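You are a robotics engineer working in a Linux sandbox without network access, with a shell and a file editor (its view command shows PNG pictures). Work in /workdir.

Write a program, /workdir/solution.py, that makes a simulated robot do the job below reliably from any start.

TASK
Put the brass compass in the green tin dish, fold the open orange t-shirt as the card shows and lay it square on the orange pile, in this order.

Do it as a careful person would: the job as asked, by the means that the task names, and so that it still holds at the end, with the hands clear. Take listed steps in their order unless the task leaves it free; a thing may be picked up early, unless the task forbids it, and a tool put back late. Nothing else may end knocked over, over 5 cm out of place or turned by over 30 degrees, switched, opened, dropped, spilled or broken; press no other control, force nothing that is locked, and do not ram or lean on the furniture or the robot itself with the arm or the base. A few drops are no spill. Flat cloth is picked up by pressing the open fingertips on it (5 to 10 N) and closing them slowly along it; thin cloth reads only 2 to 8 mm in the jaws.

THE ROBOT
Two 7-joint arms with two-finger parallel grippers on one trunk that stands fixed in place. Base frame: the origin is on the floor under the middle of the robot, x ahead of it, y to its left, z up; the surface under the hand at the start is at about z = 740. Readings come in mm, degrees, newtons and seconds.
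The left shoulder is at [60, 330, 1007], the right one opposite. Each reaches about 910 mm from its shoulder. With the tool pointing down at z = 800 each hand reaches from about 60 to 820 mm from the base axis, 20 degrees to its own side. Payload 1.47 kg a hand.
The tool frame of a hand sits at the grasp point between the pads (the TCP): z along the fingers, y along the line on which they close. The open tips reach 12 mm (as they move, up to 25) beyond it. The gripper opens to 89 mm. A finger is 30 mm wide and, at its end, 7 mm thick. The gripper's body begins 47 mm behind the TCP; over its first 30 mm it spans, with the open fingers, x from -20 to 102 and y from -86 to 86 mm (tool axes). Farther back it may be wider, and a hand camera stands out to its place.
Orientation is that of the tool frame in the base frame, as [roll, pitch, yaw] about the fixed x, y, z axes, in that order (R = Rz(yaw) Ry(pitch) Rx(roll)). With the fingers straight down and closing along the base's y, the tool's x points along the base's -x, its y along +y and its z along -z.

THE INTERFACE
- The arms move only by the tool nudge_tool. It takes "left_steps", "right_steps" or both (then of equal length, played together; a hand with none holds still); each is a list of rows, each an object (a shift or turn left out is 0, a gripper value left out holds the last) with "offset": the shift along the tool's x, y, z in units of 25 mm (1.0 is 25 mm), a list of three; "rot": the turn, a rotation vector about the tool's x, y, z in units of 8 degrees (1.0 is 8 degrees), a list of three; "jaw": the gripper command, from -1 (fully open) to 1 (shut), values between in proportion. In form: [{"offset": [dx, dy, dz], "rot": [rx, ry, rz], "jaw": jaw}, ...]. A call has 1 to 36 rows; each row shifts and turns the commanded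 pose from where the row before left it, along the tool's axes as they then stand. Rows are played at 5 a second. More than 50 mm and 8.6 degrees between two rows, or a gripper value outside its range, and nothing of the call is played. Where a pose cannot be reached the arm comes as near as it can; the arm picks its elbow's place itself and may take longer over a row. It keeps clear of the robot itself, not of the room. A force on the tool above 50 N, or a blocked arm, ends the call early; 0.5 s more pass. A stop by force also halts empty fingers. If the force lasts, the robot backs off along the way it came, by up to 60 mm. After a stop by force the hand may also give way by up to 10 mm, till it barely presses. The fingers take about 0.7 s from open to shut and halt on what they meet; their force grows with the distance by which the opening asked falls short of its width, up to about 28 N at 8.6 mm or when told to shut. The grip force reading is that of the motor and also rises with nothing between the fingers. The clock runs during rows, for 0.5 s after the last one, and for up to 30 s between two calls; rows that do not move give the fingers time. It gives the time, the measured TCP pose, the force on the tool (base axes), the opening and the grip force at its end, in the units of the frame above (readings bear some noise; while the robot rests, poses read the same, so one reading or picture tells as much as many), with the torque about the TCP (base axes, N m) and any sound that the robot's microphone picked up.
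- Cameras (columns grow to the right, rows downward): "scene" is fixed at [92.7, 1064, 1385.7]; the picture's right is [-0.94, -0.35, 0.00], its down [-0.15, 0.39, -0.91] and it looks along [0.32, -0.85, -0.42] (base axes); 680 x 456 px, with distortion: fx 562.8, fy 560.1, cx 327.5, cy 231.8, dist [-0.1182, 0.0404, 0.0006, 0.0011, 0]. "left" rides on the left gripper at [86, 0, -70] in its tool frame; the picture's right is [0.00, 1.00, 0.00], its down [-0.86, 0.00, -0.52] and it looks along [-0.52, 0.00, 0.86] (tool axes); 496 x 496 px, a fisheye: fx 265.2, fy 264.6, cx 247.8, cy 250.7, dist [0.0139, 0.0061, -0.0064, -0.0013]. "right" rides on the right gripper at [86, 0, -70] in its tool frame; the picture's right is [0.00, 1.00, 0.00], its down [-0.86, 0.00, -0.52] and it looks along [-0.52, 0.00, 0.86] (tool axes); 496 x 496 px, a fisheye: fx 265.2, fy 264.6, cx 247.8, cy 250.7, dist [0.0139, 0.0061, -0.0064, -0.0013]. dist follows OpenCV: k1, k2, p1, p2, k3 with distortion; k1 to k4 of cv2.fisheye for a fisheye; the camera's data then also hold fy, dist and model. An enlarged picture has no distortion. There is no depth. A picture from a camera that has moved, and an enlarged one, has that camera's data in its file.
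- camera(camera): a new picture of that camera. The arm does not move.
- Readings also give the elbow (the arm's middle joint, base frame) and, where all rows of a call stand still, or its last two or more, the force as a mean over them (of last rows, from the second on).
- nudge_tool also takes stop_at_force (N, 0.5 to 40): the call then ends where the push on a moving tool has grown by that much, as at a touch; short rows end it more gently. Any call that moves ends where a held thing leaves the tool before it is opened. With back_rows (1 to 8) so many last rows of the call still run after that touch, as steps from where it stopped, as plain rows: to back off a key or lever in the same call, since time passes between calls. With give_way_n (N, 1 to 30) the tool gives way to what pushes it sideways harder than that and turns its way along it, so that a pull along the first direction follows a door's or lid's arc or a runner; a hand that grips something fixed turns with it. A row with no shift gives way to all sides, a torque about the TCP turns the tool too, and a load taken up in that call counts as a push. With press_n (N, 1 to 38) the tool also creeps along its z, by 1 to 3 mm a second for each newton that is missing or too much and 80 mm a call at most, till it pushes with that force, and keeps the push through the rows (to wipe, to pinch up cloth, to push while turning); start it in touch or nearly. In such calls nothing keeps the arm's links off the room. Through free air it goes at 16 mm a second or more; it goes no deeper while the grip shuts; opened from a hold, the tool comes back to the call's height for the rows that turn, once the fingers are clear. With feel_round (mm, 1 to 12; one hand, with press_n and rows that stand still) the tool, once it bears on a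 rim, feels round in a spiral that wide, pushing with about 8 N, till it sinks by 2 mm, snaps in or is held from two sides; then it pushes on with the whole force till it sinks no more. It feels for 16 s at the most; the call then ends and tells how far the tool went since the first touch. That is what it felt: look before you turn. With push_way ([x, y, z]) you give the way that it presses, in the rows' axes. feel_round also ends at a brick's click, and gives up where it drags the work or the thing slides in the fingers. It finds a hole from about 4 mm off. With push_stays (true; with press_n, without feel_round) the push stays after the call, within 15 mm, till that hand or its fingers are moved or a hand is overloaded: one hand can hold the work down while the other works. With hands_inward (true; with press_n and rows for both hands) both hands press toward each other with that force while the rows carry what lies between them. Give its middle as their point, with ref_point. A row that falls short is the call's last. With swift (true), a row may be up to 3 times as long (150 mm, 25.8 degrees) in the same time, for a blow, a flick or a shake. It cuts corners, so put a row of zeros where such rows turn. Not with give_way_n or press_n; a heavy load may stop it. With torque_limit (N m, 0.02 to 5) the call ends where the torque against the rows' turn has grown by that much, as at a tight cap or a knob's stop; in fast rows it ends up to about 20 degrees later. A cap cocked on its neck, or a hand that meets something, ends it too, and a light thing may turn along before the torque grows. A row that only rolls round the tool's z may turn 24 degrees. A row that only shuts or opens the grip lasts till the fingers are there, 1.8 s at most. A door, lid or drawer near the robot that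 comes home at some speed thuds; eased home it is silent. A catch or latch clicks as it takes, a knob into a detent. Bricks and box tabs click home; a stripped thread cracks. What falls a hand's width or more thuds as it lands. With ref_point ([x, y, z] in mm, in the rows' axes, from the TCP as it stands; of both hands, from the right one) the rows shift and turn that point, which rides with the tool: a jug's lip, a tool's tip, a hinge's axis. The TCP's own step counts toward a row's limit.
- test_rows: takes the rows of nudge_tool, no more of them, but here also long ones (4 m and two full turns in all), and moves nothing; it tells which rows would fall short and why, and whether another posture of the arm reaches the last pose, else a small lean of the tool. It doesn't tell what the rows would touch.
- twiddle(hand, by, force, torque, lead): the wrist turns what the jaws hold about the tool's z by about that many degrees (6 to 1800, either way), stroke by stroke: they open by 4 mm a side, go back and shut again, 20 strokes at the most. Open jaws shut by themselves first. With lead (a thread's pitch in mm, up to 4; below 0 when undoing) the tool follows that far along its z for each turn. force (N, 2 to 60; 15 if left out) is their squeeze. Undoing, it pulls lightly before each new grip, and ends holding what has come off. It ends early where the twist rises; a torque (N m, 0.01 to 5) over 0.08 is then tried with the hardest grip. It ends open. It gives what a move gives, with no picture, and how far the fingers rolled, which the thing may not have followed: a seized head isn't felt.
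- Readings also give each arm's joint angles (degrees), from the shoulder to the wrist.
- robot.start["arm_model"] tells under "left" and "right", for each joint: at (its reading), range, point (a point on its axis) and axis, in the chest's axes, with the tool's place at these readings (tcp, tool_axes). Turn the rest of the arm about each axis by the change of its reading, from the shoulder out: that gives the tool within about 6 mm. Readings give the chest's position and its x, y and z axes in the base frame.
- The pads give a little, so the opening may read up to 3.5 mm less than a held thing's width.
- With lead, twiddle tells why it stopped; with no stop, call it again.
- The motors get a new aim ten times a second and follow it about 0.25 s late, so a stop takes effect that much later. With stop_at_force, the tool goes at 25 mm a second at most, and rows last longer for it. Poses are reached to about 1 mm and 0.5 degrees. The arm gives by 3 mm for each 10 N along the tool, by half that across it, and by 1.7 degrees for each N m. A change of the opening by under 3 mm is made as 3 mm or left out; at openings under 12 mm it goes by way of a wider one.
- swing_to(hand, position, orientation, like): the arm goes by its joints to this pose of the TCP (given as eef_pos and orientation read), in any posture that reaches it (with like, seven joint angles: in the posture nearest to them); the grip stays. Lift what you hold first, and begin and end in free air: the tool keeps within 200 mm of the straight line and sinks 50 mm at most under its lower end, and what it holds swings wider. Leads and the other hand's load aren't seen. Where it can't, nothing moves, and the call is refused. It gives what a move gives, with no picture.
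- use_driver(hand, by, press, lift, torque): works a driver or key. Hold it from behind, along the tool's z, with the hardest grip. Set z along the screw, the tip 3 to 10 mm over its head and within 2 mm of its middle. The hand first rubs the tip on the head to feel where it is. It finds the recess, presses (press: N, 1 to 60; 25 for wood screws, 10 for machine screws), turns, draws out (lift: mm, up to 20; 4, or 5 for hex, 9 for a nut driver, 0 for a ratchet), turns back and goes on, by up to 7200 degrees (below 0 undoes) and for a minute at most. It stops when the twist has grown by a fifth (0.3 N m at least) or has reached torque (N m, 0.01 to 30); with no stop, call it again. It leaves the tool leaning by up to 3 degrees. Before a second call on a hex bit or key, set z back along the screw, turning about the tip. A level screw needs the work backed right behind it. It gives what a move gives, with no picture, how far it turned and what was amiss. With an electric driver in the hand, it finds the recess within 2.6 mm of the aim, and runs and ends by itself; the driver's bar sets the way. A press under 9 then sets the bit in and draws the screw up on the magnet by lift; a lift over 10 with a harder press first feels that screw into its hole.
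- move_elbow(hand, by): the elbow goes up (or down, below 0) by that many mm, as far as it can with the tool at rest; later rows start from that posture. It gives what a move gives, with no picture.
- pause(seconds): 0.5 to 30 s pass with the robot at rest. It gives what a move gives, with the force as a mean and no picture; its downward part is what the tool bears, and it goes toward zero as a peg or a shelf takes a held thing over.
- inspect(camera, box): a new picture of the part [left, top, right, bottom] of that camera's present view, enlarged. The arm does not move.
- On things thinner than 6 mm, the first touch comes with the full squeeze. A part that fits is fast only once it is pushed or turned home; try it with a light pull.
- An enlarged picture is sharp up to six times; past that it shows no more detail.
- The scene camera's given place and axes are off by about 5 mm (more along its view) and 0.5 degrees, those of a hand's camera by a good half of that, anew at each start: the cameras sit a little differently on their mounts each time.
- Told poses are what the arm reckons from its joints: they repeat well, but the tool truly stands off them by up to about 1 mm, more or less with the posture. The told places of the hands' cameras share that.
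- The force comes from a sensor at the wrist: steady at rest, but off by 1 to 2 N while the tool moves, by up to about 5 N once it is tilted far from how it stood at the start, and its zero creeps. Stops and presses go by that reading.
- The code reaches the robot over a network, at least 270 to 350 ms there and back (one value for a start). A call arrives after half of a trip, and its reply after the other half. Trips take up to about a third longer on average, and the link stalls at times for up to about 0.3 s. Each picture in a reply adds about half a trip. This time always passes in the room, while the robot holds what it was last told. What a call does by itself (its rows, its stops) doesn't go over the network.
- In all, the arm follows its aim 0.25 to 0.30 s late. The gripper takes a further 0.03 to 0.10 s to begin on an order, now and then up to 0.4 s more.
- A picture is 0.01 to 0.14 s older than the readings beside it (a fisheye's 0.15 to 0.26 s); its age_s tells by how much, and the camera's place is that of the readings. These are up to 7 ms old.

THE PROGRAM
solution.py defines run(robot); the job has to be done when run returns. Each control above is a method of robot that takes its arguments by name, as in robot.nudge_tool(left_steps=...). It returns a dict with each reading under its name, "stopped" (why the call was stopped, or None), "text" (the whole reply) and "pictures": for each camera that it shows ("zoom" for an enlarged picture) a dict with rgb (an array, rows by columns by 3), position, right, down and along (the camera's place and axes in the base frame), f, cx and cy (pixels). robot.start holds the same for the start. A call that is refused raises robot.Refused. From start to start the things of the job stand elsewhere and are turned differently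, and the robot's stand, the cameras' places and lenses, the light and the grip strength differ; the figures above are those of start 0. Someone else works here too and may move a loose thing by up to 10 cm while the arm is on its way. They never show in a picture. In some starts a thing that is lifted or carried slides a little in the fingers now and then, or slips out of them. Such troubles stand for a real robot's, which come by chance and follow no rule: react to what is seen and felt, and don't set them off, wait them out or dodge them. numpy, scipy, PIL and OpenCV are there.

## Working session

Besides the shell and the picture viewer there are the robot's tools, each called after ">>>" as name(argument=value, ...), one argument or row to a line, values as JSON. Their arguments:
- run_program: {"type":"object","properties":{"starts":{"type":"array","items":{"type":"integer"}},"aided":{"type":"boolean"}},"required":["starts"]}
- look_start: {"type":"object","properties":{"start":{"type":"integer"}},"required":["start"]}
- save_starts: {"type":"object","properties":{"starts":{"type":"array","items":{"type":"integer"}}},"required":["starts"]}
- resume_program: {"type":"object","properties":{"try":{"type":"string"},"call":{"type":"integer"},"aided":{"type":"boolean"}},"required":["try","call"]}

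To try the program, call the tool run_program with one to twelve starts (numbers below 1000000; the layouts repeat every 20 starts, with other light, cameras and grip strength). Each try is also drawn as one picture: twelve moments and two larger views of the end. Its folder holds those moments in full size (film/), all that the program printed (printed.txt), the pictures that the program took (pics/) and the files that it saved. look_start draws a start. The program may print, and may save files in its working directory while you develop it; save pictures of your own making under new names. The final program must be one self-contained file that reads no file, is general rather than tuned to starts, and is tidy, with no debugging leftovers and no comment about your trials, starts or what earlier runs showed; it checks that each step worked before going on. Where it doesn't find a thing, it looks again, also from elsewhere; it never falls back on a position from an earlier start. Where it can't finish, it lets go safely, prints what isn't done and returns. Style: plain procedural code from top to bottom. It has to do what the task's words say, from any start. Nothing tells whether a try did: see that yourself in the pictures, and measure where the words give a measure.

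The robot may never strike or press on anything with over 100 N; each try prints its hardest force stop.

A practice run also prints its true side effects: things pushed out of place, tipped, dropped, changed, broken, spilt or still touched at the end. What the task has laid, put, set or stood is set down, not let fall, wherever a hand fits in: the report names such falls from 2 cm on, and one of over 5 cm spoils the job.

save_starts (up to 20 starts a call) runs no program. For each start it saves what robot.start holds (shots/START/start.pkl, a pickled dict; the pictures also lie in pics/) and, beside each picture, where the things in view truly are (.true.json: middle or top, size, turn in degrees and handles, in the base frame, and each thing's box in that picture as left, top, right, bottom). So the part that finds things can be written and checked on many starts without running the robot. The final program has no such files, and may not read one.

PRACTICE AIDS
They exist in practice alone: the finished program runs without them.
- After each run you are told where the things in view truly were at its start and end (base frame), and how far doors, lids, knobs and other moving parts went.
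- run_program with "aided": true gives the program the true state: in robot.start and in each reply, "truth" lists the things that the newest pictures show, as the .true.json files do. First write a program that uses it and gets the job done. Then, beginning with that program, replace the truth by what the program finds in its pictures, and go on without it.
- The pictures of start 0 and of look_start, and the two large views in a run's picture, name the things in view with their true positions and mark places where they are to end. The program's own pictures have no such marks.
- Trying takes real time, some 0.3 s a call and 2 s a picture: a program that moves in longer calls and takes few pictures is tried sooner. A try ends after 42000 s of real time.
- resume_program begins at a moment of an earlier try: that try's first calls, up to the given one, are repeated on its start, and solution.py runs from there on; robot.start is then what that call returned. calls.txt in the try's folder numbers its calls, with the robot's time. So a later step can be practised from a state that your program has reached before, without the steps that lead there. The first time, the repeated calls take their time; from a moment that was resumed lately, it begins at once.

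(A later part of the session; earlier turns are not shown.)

>>> run_program(
  starts=[1084,1085,1086,1087,1088,1089,1090,1091,1093,1113,1133,1153],
)

```text
start 1084: the program ran to its end; ended at 197 s after 90 calls; force stops 0; side effects: none; picture: runs/053_start1084/film.png
truly, at the start (base frame, mm): brass compass middle [378.0, -116.0, 791.0], turned -68.0 degrees; compass dish top [597.0, -225.0, 744.0], turned -96.0 degrees; orange t-shirt middle [455.0, 203.0, 742.0], its own corners (two of the hem, then the upper outer ends) [[206.0, 342.0, 742.0], [244.0, 11.0, 742.0], [597.0, -35.0, 743.0], [541.0, 466.0, 743.0]], the middle of its top edge [657.0, 225.0, 742.0], 100% lying open; folded orange t-shirt middle [383.0, -121.0, 771.0], turned -92.0 degrees; folded orange t-shirt middle [393.0, -119.0, 750.0], turned -94.0 degrees; green tin dish middle [597.0, -225.0, 750.0], turned -96.0 degrees
truly, at the end (base frame, mm): brass compass middle [596.0, -227.0, 753.0], turned -74.0 degrees; compass dish top [597.0, -225.0, 744.0], turned -96.0 degrees; orange t-shirt middle [378.0, -117.0, 794.0], its own corners (two of the hem, then the upper outer ends) [[492.0, -80.0, 789.0], [475.0, -144.0, 798.0], [423.0, -118.0, 797.0], [419.0, -98.0, 798.0]], the middle of its top edge [481.0, -126.0, 789.0], 25% lying open; folded orange t-shirt middle [383.0, -121.0, 771.0], turned -92.0 degrees; folded orange t-shirt middle [393.0, -119.0, 750.0], turned -94.0 degrees; green tin dish middle [597.0, -225.0, 750.0], turned -96.0 degrees; folding card middle [785.0, -140.0, 873.0], turned -95.0 degrees
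Done: the compass is in the dish and the folded t-shirt lies on the pile.

start 1085: the program ran to its end; ended at 184 s after 84 calls; force stops 0; side effects: none; picture: runs/053_start1085/film.png
truly, at the start (base frame, mm): brass compass middle [394.0, -259.0, 791.0], turned -59.0 degrees; compass dish top [669.0, -198.0, 744.0], turned -97.0 degrees; orange t-shirt middle [521.0, 166.0, 742.0], its own corners (two of the hem, then the upper outer ends) [[271.0, 303.0, 742.0], [312.0, -28.0, 742.0], [666.0, -71.0, 743.0], [604.0, 431.0, 743.0]], the middle of its top edge [722.0, 191.0, 742.0], 100% lying open; folded orange t-shirt middle [399.0, -263.0, 771.0], turned -83.0 degrees; folded orange t-shirt middle [411.0, -254.0, 750.0], turned -86.0 degrees; green tin dish middle [669.0, -198.0, 750.0], turned -97.0 degrees
truly, at the end (base frame, mm): brass compass middle [668.0, -197.0, 753.0], turned -67.0 degrees; compass dish top [669.0, -198.0, 744.0], turned -97.0 degrees; orange t-shirt middle [390.0, -261.0, 794.0], its own corners (two of the hem, then the upper outer ends) [[493.0, -236.0, 795.0], [499.0, -275.0, 791.0], [436.0, -233.0, 790.0], [428.0, -283.0, 794.0]], the middle of its top edge [500.0, -248.0, 795.0], 26% lying open; folded orange t-shirt middle [399.0, -263.0, 771.0], turned -83.0 degrees; folded orange t-shirt middle [411.0, -254.0, 750.0], turned -86.0 degrees; green tin dish middle [669.0, -198.0, 750.0], turned -97.0 degrees
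Done: the compass is in the dish and the folded t-shirt lies on the pile.

start 1086: the program ran to its end; ended at 184 s after 84 calls; force stops 0; side effects: none; picture: runs/053_start1086/film.png
truly, at the start (base frame, mm): brass compass middle [380.0, -145.0, 791.0], turned -69.0 degrees; compass dish top [597.0, -192.0, 744.0], turned -101.0 degrees; orange t-shirt middle [471.0, 216.0, 742.0], its own corners (two of the hem, then the upper outer ends) [[221.0, 353.0, 742.0], [262.0, 22.0, 742.0], [616.0, -21.0, 743.0], [554.0, 480.0, 743.0]], the middle of its top edge [672.0, 241.0, 742.0], 100% lying open; folding card middle [771.0, -163.0, 873.0], turned -90.0 degrees; green tin dish middle [597.0, -192.0, 750.0], turned -101.0 degrees; folded orange t-shirt middle [384.0, -150.0, 771.0], turned -93.0 degrees; folded orange t-shirt middle [394.0, -150.0, 750.0], turned -95.0 degrees
truly, at the end (base frame, mm): brass compass middle [595.0, -190.0, 753.0], turned -81.0 degrees; compass dish top [597.0, -192.0, 744.0], turned -101.0 degrees; orange t-shirt middle [377.0, -145.0, 794.0], its own corners (two of the hem, then the upper outer ends) [[487.0, -130.0, 793.0], [479.0, -179.0, 790.0], [422.0, -146.0, 787.0], [419.0, -152.0, 799.0]], the middle of its top edge [486.0, -151.0, 790.0], 26% lying open; folded orange t-shirt middle [384.0, -150.0, 771.0], turned -93.0 degrees; folded orange t-shirt middle [394.0, -150.0, 750.0], turned -95.0 degrees; green tin dish middle [597.0, -192.0, 750.0], turned -101.0 degrees; folding card middle [771.0, -163.0, 873.0], turned -90.0 degrees
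Done: the compass is in the dish and the folded t-shirt lies on the pile.

start 1087: the program ran to its end; ended at 185 s after 84 calls; force stops 0; side effects: none; picture: runs/053_start1087/film.png
truly, at the start (base frame, mm): brass compass middle [398.0, -258.0, 791.0], turned -60.0 degrees; compass dish top [628.0, -244.0, 744.0], turned -96.0 degrees; orange t-shirt middle [521.0, 166.0, 742.0], its own corners (two of the hem, then the upper outer ends) [[271.0, 303.0, 742.0], [312.0, -28.0, 742.0], [666.0, -71.0, 743.0], [604.0, 431.0, 743.0]], the middle of its top edge [722.0, 191.0, 742.0], 100% lying open; green tin dish middle [628.0, -244.0, 750.0], turned -96.0 degrees; folded orange t-shirt middle [403.0, -262.0, 771.0], turned -84.0 degrees; folded orange t-shirt middle [415.0, -254.0, 750.0], turned -86.0 degrees; folding card middle [832.0, -181.0, 873.0], turned -87.0 degrees
truly, at the end (base frame, mm): brass compass middle [628.0, -245.0, 753.0], turned -66.0 degrees; compass dish top [628.0, -244.0, 744.0], turned -96.0 degrees; orange t-shirt middle [396.0, -261.0, 795.0], its own corners (two of the hem, then the upper outer ends) [[498.0, -235.0, 792.0], [506.0, -272.0, 790.0], [441.0, -232.0, 791.0], [437.0, -268.0, 795.0]], the middle of its top edge [503.0, -249.0, 792.0], 25% lying open; folded orange t-shirt middle [403.0, -262.0, 771.0], turned -84.0 degrees; folded orange t-shirt middle [415.0, -254.0, 750.0], turned -86.0 degrees; green tin dish middle [628.0, -244.0, 750.0], turned -96.0 degrees
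Done: the compass is in the dish and the folded t-shirt lies on the pile.

start 1088: the program ran to its end; ended at 182 s after 84 calls; force stops 0; side effects: none; picture: runs/053_start1088/film.png
truly, at the start (base frame, mm): brass compass middle [420.0, -151.0, 791.0], turned -76.0 degrees; compass dish top [650.0, -165.0, 744.0], turned -89.0 degrees; orange t-shirt middle [521.0, 216.0, 742.0], its own corners (two of the hem, then the upper outer ends) [[271.0, 353.0, 742.0], [312.0, 22.0, 742.0], [666.0, -21.0, 743.0], [604.0, 481.0, 743.0]], the middle of its top edge [722.0, 241.0, 742.0], 100% lying open; folded orange t-shirt middle [424.0, -157.0, 771.0], turned -100.0 degrees; folded orange t-shirt middle [433.0, -159.0, 750.0], turned -102.0 degrees; green tin dish middle [650.0, -165.0, 750.0], turned -89.0 degrees; folding card middle [822.0, -98.0, 873.0], turned -90.0 degrees
truly, at the end (base frame, mm): brass compass middle [650.0, -163.0, 753.0], turned -75.0 degrees; compass dish top [650.0, -165.0, 744.0], turned -89.0 degrees; orange t-shirt middle [419.0, -153.0, 794.0], its own corners (two of the hem, then the upper outer ends) [[526.0, -157.0, 790.0], [516.0, -197.0, 791.0], [467.0, -156.0, 788.0], [449.0, -166.0, 797.0]], the middle of its top edge [529.0, -172.0, 790.0], 26% lying open; folded orange t-shirt middle [423.0, -157.0, 771.0], turned -100.0 degrees; folded orange t-shirt middle [433.0, -159.0, 750.0], turned -102.0 degrees; green tin dish middle [650.0, -165.0, 750.0], turned -89.0 degrees
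Done: the compass is in the dish and the folded t-shirt lies on the pile.

start 1089: the program ran to its end; ended at 183 s after 84 calls; force stops 0; side effects: none; picture: runs/053_start1089/film.png
truly, at the start (base frame, mm): brass compass middle [380.0, -172.0, 791.0], turned -67.0 degrees; compass dish top [598.0, -186.0, 744.0], turned -85.0 degrees; orange t-shirt middle [471.0, 216.0, 742.0], its own corners (two of the hem, then the upper outer ends) [[221.0, 353.0, 742.0], [262.0, 22.0, 742.0], [616.0, -21.0, 743.0], [554.0, 480.0, 743.0]], the middle of its top edge [672.0, 241.0, 742.0], 100% lying open; folded orange t-shirt middle [385.0, -177.0, 771.0], turned -91.0 degrees; folded orange t-shirt middle [395.0, -175.0, 750.0], turned -93.0 degrees; green tin dish middle [598.0, -186.0, 750.0], turned -85.0 degrees; folding card middle [779.0, -138.0, 873.0], turned -91.0 degrees
truly, at the end (base frame, mm): brass compass middle [596.0, -187.0, 753.0], turned -62.0 degrees; compass dish top [598.0, -186.0, 744.0], turned -85.0 degrees; orange t-shirt middle [379.0, -174.0, 794.0], its own corners (two of the hem, then the upper outer ends) [[486.0, -158.0, 792.0], [482.0, -201.0, 791.0], [425.0, -179.0, 787.0], [411.0, -193.0, 797.0]], the middle of its top edge [489.0, -172.0, 792.0], 26% lying open; folded orange t-shirt middle [385.0, -177.0, 771.0], turned -91.0 degrees; folded orange t-shirt middle [395.0, -175.0, 750.0], turned -93.0 degrees; green tin dish middle [598.0, -186.0, 750.0], turned -85.0 degrees; folding card middle [779.0, -138.0, 873.0], turned -91.0 degrees
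Done: the compass is in the dish and the folded t-shirt lies on the pile.

start 1090: the program ran to its end; ended at 217 s after 102 calls; force stops 0; side effects: none; picture: runs/053_start1090/film.png
truly, at the start (base frame, mm): brass compass middle [366.0, -224.0, 791.0], turned -50.0 degrees; compass dish top [595.0, -183.0, 744.0], turned -100.0 degrees; orange t-shirt middle [455.0, 223.0, 742.0], its own corners (two of the hem, then the upper outer ends) [[204.0, 359.0, 742.0], [246.0, 29.0, 742.0], [601.0, -13.0, 743.0], [537.0, 488.0, 743.0]], the middle of its top edge [656.0, 248.0, 742.0], 100% lying open; folded orange t-shirt middle [371.0, -227.0, 771.0], turned -74.0 degrees; folded orange t-shirt middle [381.0, -216.0, 750.0], turned -77.0 degrees; green tin dish middle [595.0, -183.0, 750.0], turned -100.0 degrees; folding card middle [784.0, -115.0, 873.0], turned -89.0 degrees
truly, at the end (base frame, mm): brass compass middle [597.0, -182.0, 753.0], turned -48.0 degrees; compass dish top [595.0, -183.0, 744.0], turned -100.0 degrees; orange t-shirt middle [363.0, -225.0, 795.0], its own corners (two of the hem, then the upper outer ends) [[462.0, -175.0, 791.0], [481.0, -230.0, 789.0], [402.0, -201.0, 804.0], [383.0, -198.0, 803.0]], the middle of its top edge [462.0, -192.0, 790.0], 26% lying open; folded orange t-shirt middle [372.0, -227.0, 771.0], turned -74.0 degrees; folded orange t-shirt middle [381.0, -216.0, 750.0], turned -77.0 degrees; green tin dish middle [595.0, -183.0, 750.0], turned -100.0 degrees; folding card middle [784.0, -115.0, 873.0], turned -89.0 degrees
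Done: the compass is in the dish and the folded t-shirt lies on the pile.

start 1091: the program ran to its end; ended at 186 s after 84 calls; force stops 0; side effects: none; picture: runs/053_start1091/film.png
truly, at the start (base frame, mm): brass compass middle [405.0, -257.0, 791.0], turned -62.0 degrees; compass dish top [631.0, -222.0, 744.0], turned -78.0 degrees; orange t-shirt middle [521.0, 216.0, 742.0], its own corners (two of the hem, then the upper outer ends) [[271.0, 353.0, 742.0], [312.0, 22.0, 742.0], [666.0, -21.0, 743.0], [604.0, 481.0, 743.0]], the middle of its top edge [722.0, 241.0, 742.0], 100% lying open; folded orange t-shirt middle [410.0, -261.0, 771.0], turned -86.0 degrees; folded orange t-shirt middle [422.0, -255.0, 750.0], turned -89.0 degrees; green tin dish middle [631.0, -222.0, 750.0], turned -78.0 degrees
truly, at the end (base frame, mm): brass compass middle [629.0, -222.0, 753.0], turned -50.0 degrees; compass dish top [631.0, -222.0, 744.0], turned -78.0 degrees; orange t-shirt middle [399.0, -259.0, 794.0], its own corners (two of the hem, then the upper outer ends) [[507.0, -243.0, 793.0], [509.0, -283.0, 791.0], [449.0, -244.0, 790.0], [427.0, -261.0, 803.0]], the middle of its top edge [506.0, -245.0, 796.0], 26% lying open; folded orange t-shirt middle [410.0, -261.0, 771.0], turned -86.0 degrees; folded orange t-shirt middle [422.0, -255.0, 750.0], turned -89.0 degrees; green tin dish middle [631.0, -222.0, 750.0], turned -78.0 degrees
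Done: the compass is in the dish and the folded t-shirt lies on the pile.

start 1093: the program ran to its end; ended at 200 s after 90 calls; force stops 0; side effects: none; picture: runs/053_start1093/film.png
truly, at the start (base frame, mm): brass compass middle [422.0, -116.0, 791.0], turned -87.0 degrees; compass dish top [644.0, -216.0, 744.0], turned -84.0 degrees; orange t-shirt middle [521.0, 266.0, 742.0], its own corners (two of the hem, then the upper outer ends) [[271.0, 403.0, 742.0], [312.0, 72.0, 742.0], [666.0, 29.0, 743.0], [604.0, 530.0, 743.0]], the middle of its top edge [722.0, 290.0, 742.0], 100% lying open; folded orange t-shirt middle [424.0, -122.0, 771.0], turned -110.0 degrees; folded orange t-shirt middle [434.0, -119.0, 750.0], turned -113.0 degrees; green tin dish middle [644.0, -216.0, 750.0], turned -84.0 degrees; folding card middle [825.0, -103.0, 873.0], turned -89.0 degrees
truly, at the end (base frame, mm): brass compass middle [643.0, -215.0, 753.0], turned -79.0 degrees; compass dish top [644.0, -216.0, 744.0], turned -84.0 degrees; orange t-shirt middle [418.0, -117.0, 794.0], its own corners (two of the hem, then the upper outer ends) [[525.0, -132.0, 791.0], [507.0, -187.0, 791.0], [463.0, -136.0, 795.0], [465.0, -96.0, 791.0]], the middle of its top edge [517.0, -155.0, 788.0], 26% lying open; folded orange t-shirt middle [424.0, -122.0, 771.0], turned -110.0 degrees; folded orange t-shirt middle [434.0, -119.0, 750.0], turned -113.0 degrees; green tin dish middle [644.0, -216.0, 750.0], turned -84.0 degrees
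Done: the compass is in the dish and the folded t-shirt lies on the pile.

start 1113: the program ran to its end; ended at 204 s after 90 calls; force stops 0; side effects: none; picture: runs/053_start1113/film.png
truly, at the start (base frame, mm): brass compass middle [422.0, -116.0, 791.0], turned -86.0 degrees; compass dish top [644.0, -216.0, 744.0], turned -84.0 degrees; orange t-shirt middle [521.0, 266.0, 742.0], its own corners (two of the hem, then the upper outer ends) [[271.0, 403.0, 742.0], [311.0, 72.0, 742.0], [666.0, 29.0, 743.0], [604.0, 531.0, 743.0]], the middle of its top edge [722.0, 291.0, 742.0], 100% lying open; green tin dish middle [644.0, -216.0, 750.0], turned -84.0 degrees; folded orange t-shirt middle [425.0, -122.0, 771.0], turned -110.0 degrees; folded orange t-shirt middle [434.0, -119.0, 750.0], turned -113.0 degrees; folding card middle [826.0, -103.0, 873.0], turned -89.0 degrees
truly, at the end (base frame, mm): brass compass middle [642.0, -217.0, 753.0], turned -80.0 degrees; compass dish top [644.0, -216.0, 744.0], turned -84.0 degrees; orange t-shirt middle [423.0, -117.0, 794.0], its own corners (two of the hem, then the upper outer ends) [[534.0, -120.0, 790.0], [501.0, -223.0, 795.0], [472.0, -92.0, 790.0], [452.0, -142.0, 791.0]], the middle of its top edge [522.0, -155.0, 789.0], 28% lying open; folded orange t-shirt middle [424.0, -122.0, 771.0], turned -110.0 degrees; folded orange t-shirt middle [434.0, -119.0, 750.0], turned -113.0 degrees; green tin dish middle [644.0, -216.0, 750.0], turned -84.0 degrees
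Done: the compass is in the dish and the folded t-shirt lies on the pile.

start 1133: the program ran to its end; ended at 204 s after 90 calls; force stops 0; side effects: none; picture: runs/053_start1133/film.png
truly, at the start (base frame, mm): brass compass middle [422.0, -116.0, 791.0], turned -87.0 degrees; compass dish top [644.0, -216.0, 744.0], turned -84.0 degrees; orange t-shirt middle [521.0, 266.0, 742.0], its own corners (two of the hem, then the upper outer ends) [[271.0, 403.0, 742.0], [312.0, 72.0, 742.0], [666.0, 29.0, 743.0], [604.0, 530.0, 743.0]], the middle of its top edge [722.0, 290.0, 742.0], 100% lying open; folded orange t-shirt middle [424.0, -122.0, 771.0], turned -110.0 degrees; folded orange t-shirt middle [434.0, -119.0, 750.0], turned -113.0 degrees; green tin dish middle [644.0, -216.0, 750.0], turned -84.0 degrees
truly, at the end (base frame, mm): brass compass middle [645.0, -217.0, 753.0], turned -80.0 degrees; compass dish top [644.0, -216.0, 744.0], turned -84.0 degrees; orange t-shirt middle [419.0, -119.0, 794.0], its own corners (two of the hem, then the upper outer ends) [[531.0, -128.0, 790.0], [504.0, -179.0, 796.0], [471.0, -117.0, 793.0], [442.0, -156.0, 794.0]], the middle of its top edge [523.0, -153.0, 789.0], 27% lying open; folded orange t-shirt middle [424.0, -122.0, 771.0], turned -110.0 degrees; folded orange t-shirt middle [434.0, -119.0, 750.0], turned -113.0 degrees; green tin dish middle [644.0, -216.0, 750.0], turned -84.0 degrees
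Done: the compass is in the dish and the folded t-shirt lies on the pile.

start 1153: the program ran to its end; ended at 197 s after 90 calls; force stops 0; side effects: none; picture: runs/053_start1153/film.png
truly, at the start (base frame, mm): brass compass middle [422.0, -116.0, 791.0], turned -86.0 degrees; compass dish top [644.0, -216.0, 744.0], turned -84.0 degrees; orange t-shirt middle [521.0, 266.0, 742.0], its own corners (two of the hem, then the upper outer ends) [[271.0, 403.0, 742.0], [311.0, 72.0, 742.0], [666.0, 29.0, 743.0], [604.0, 531.0, 743.0]], the middle of its top edge [722.0, 291.0, 742.0], 100% lying open; folded orange t-shirt middle [425.0, -122.0, 771.0], turned -110.0 degrees; folded orange t-shirt middle [434.0, -119.0, 750.0], turned -113.0 degrees; green tin dish middle [644.0, -216.0, 750.0], turned -84.0 degrees; folding card middle [826.0, -103.0, 873.0], turned -89.0 degrees
truly, at the end (base frame, mm): brass compass middle [642.0, -218.0, 753.0], turned -80.0 degrees; compass dish top [644.0, -216.0, 744.0], turned -84.0 degrees; orange t-shirt middle [422.0, -116.0, 795.0], its own corners (two of the hem, then the upper outer ends) [[538.0, -117.0, 787.0], [512.0, -171.0, 793.0], [468.0, -134.0, 793.0], [458.0, -148.0, 796.0]], the middle of its top edge [521.0, -155.0, 787.0], 26% lying open; folded orange t-shirt middle [424.0, -122.0, 771.0], turned -110.0 degrees; folded orange t-shirt middle [434.0, -119.0, 750.0], turned -113.0 degrees; green tin dish middle [644.0, -216.0, 750.0], turned -84.0 degrees
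Done: the compass is in the dish and the folded t-shirt lies on the pile.
```

```bash
cd /workdir && python fin2.py 53
```

```text
start | median edge L R far near | max L R far near | W L (median) W L (max) | bare pile max L R far near
1084   90   86  101  114 |   94   89  112  116 |  176  216  184  228 |   91   92  106  112 | side out 5 edge off 6 pat
1085   88   84  102  114 |   94   88  114  117 |  172  217  182  231 |   94   89  106  114 | side out 6 edge off 6 
1086   90   81  106  112 |   95   83  118  115 |  171  218  178  233 |   94   88  108  110 | side out 5 edge off 12 
1087   84   82  103  112 |   90   88  113  114 |  166  216  178  228 |   94   90  106  112 | side out 6 edge off 7 
1088   86   84  107  110 |   92   85  120  111 |  170  217  176  232 |   92   90  105  113 | side out 5 edge off 10 
1089   88   84  106  109 |   96   86  118  110 |  172  214  182  229 |   91   92  107  112 | side out 8 edge off 8 
1090   88   82  102  114 |   94   82  110  115 |  170  215  177  225 |   92   91  108  110 | side out 6 edge off 12 pat
1091   88   84  100  115 |   94   88  110  116 |  172  216  182  226 |   94   88  106  112 | side out 6 edge off 6 
1093   86   86  100  116 |   88   96  110  117 |  173  216  184  227 |   92   92  104  114 | side out 10 edge off 6 pat
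1113   96   89  104  109 |   98  102  120  110 |  185  212  199  229 |   91   92  106  112 | side out 12 edge off 7 pat
1133   86   90  103  112 |   88  100  116  116 |  176  216  188  232 |   90  114  105  115 | side out 11 edge off 7 pat
1153   92   83  104  110 |   97   98  118  112 |  175  214  194  230 |   90   92  106  112 | side out 14 edge off 3 pat
mean   89   84  103  112 |   93   90  115  114 |  173  215  184  229 |   92   92  106  112 |
```

View /workdir/view/a.jpg

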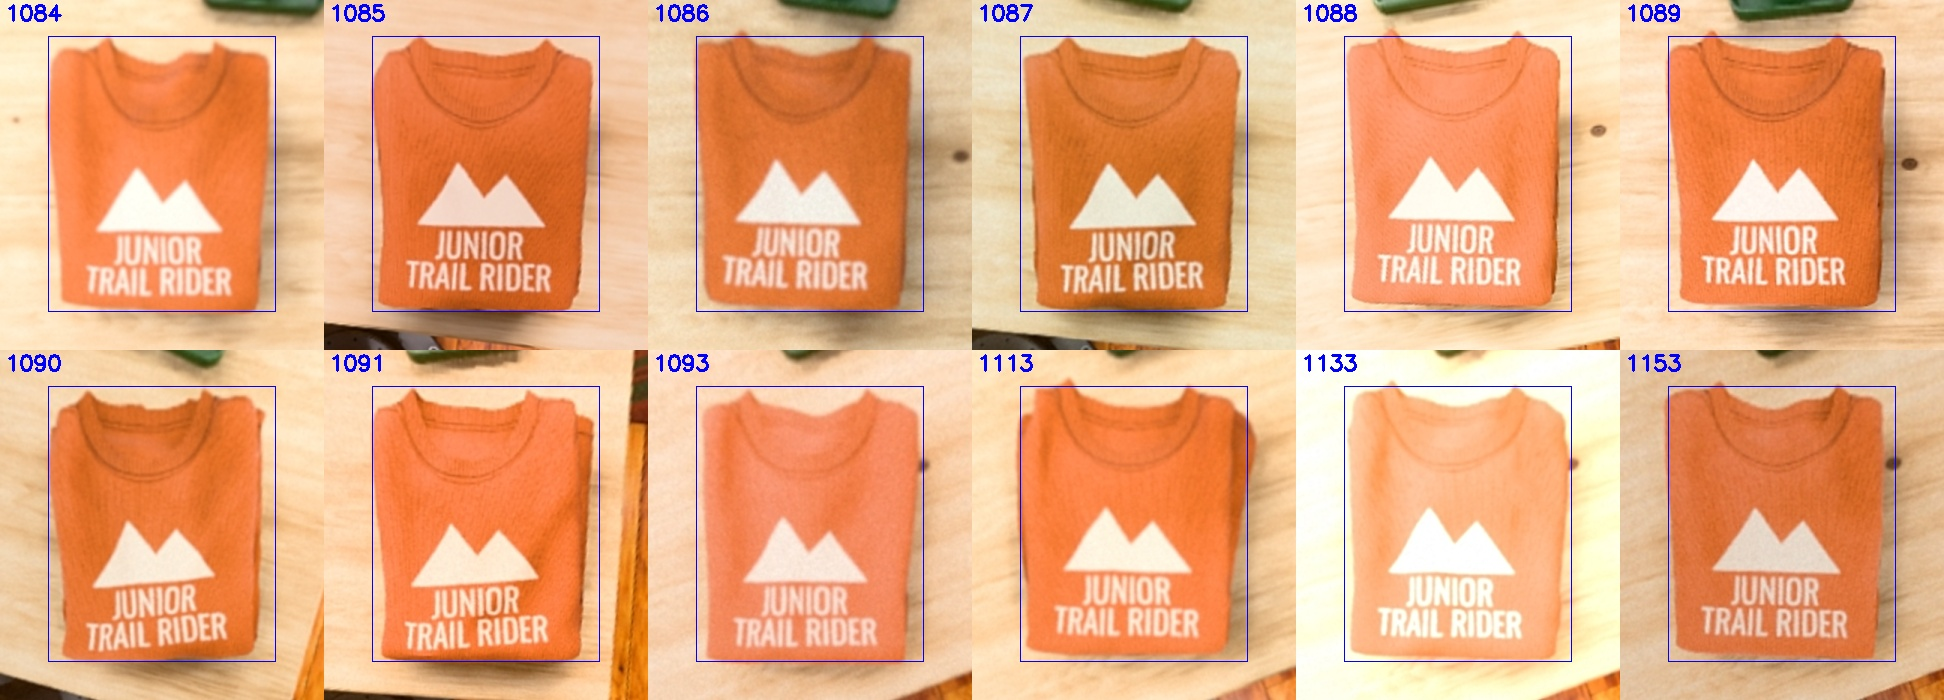

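```bash
cd /workdir && ls runs/053_start1090 runs/053_start1090/pics | head -80; cut -c1-170 runs/053_start1090/calls.txt | head -60; echo; cut -c1-170 runs/053_start1084/calls.txt | head -40; for d in runs/052_* runs/053_*; do echo $d $(wc -l < $d/calls.txt); done
```

```text
runs/053_start1090:
calls.txt
film
film.png
pics
printed.txt
solution.py

runs/053_start1090/pics:
000_left.json
000_left.png
000_right.json
000_right.png
000_scene.json
000_scene.png
002_left.json
002_left.png
005_left.json
005_left.png
008_right.json
008_right.png
010_right.json
010_right.png
016_right.json
016_right.png
019_right.json
019_right.png
027_left.json
027_left.png
032_right.json
032_right.png
034_right.json
034_right.png
042_left.json
042_left.png
050_right.json
050_right.png
056_right.json
056_right.png
060_left.json
060_left.png
063_left.json
063_left.png
064_right.json
064_right.png
077_left.json
077_left.png
079_left.json
079_left.png
080_right.json
080_right.png
092_left.json
092_left.png
096_right.json
096_right.png
100_left.json
100_left.png
101_right.json
101_right.png
110_right.json
110_right.png
121_right.json
121_right.png
128_right.json
128_right.png
131_right.json
131_right.png
1 3.7 s swing_to
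2 4.0 s camera
3 8.7 s swing_to
4 9.0 s camera
5 15.4 s swing_to
6 15.8 s camera
7 20.4 s swing_to
8 20.7 s camera
9 25.4 s swing_to
10 27.0 s swing_to
11 29.3 s nudge_tool
12 29.6 s camera
13 33.4 s nudge_tool
14 33.7 s camera
15 36.5 s nudge_tool
16 38.8 s nudge_tool
17 40.8 s nudge_tool
18 41.9 s nudge_tool
19 43.8 s nudge_tool
20 44.1 s camera
21 46.3 s nudge_tool
22 47.7 s nudge_tool
23 50.0 s nudge_tool
24 50.3 s camera
25 53.9 s nudge_tool
26 54.2 s camera
27 56.4 s nudge_tool
28 58.7 s nudge_tool
29 60.9 s nudge_tool
30 61.9 s nudge_tool
31 63.6 s nudge_tool
32 63.9 s camera
33 65.3 s nudge_tool
34 68.0 s nudge_tool
35 69.5 s nudge_tool
36 71.1 s nudge_tool
37 73.5 s nudge_tool
38 73.8 s camera
39 77.1 s nudge_tool
40 79.7 s nudge_tool
41 81.1 s nudge_tool
42 82.8 s nudge_tool
43 83.1 s camera
44 88.1 s swing_to
45 89.7 s nudge_tool
46 90.0 s camera
47 93.7 s nudge_tool
48 94.0 s camera
49 94.5 s camera
50 96.3 s nudge_tool
51 99.8 s nudge_tool
52 101.0 s nudge_tool
53 104.9 s nudge_tool
54 108.4 s nudge_tool
55 109.6 s nudge_tool
56 112.0 s nudge_tool
57 113.5 s nudge_tool
58 116.2 s nudge_tool
59 116.5 s camera
60 120.1 s nudge_tool

1 4.0 s swing_to
2 4.4 s camera
3 9.1 s swing_to
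4 9.4 s camera
5 16.1 s swing_to
6 16.4 s camera
7 21.0 s swing_to
8 21.3 s camera
9 26.1 s swing_to
10 27.9 s swing_to
11 29.4 s nudge_tool
12 29.7 s camera
13 33.5 s nudge_tool
14 33.8 s camera
15 35.9 s nudge_tool
16 38.2 s nudge_tool
17 40.3 s nudge_tool
18 42.2 s nudge_tool
19 44.7 s nudge_tool
20 45.1 s camera
21 46.5 s nudge_tool
22 49.2 s nudge_tool
23 50.8 s nudge_tool
24 52.4 s nudge_tool
25 54.9 s nudge_tool
26 55.2 s camera
27 58.5 s nudge_tool
28 61.2 s nudge_tool
29 62.8 s nudge_tool
30 64.4 s nudge_tool
31 64.8 s camera
32 69.8 s swing_to
33 71.5 s nudge_tool
34 71.9 s camera
35 75.6 s nudge_tool
36 75.9 s camera
37 76.3 s camera
38 79.0 s nudge_tool
39 82.0 s nudge_tool
40 83.3 s nudge_tool
runs/052_start1072 84
runs/052_start1073 90
runs/052_start1074 90
runs/052_start1075 90
runs/052_start1076 90
runs/052_start1077 84
runs/052_start1078 84
runs/052_start1079 90
runs/052_start1080 84
runs/052_start1081 84
runs/052_start1082 90
runs/052_start1083 90
runs/053_start1084 90
runs/053_start1085 84
runs/053_start1086 84
runs/053_start1087 84
runs/053_start1088 84
runs/053_start1089 84
runs/053_start1090 102
runs/053_start1091 84
runs/053_start1093 90
runs/053_start1113 90
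runs/053_start1133 90
runs/053_start1153 90
```

View /workdir/runs/053_start1090/film.png

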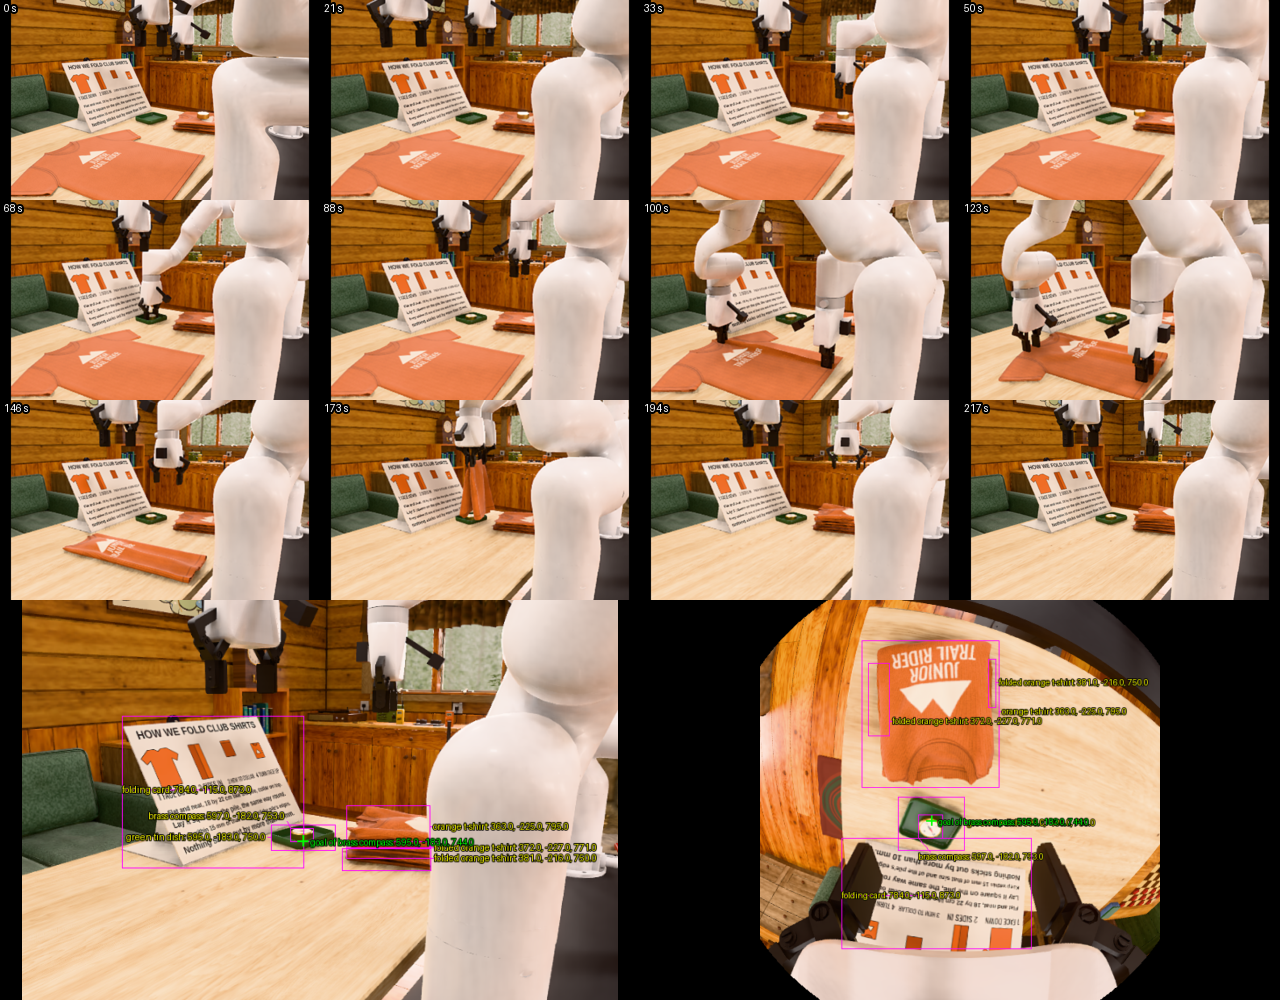

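```bash
cd /workdir && python - <<'E'
import cv2, numpy as np
d='runs/053_start1090/pics/'
ims=[]
for n in ['016_right','019_right','027_left','032_right','034_right','042_left']:
    im=cv2.imread(d+n+'.png'); cv2.putText(im,n,(5,25),0,.8,(255,0,0),2); ims.append(im)
cv2.imwrite('view/b.jpg',np.vstack([np.hstack(ims[:3]),np.hstack(ims[3:])]))
E
cat runs/053_start1090/printed.txt
```

```text
Done: the compass is in the dish and the folded t-shirt lies on the pile.
```

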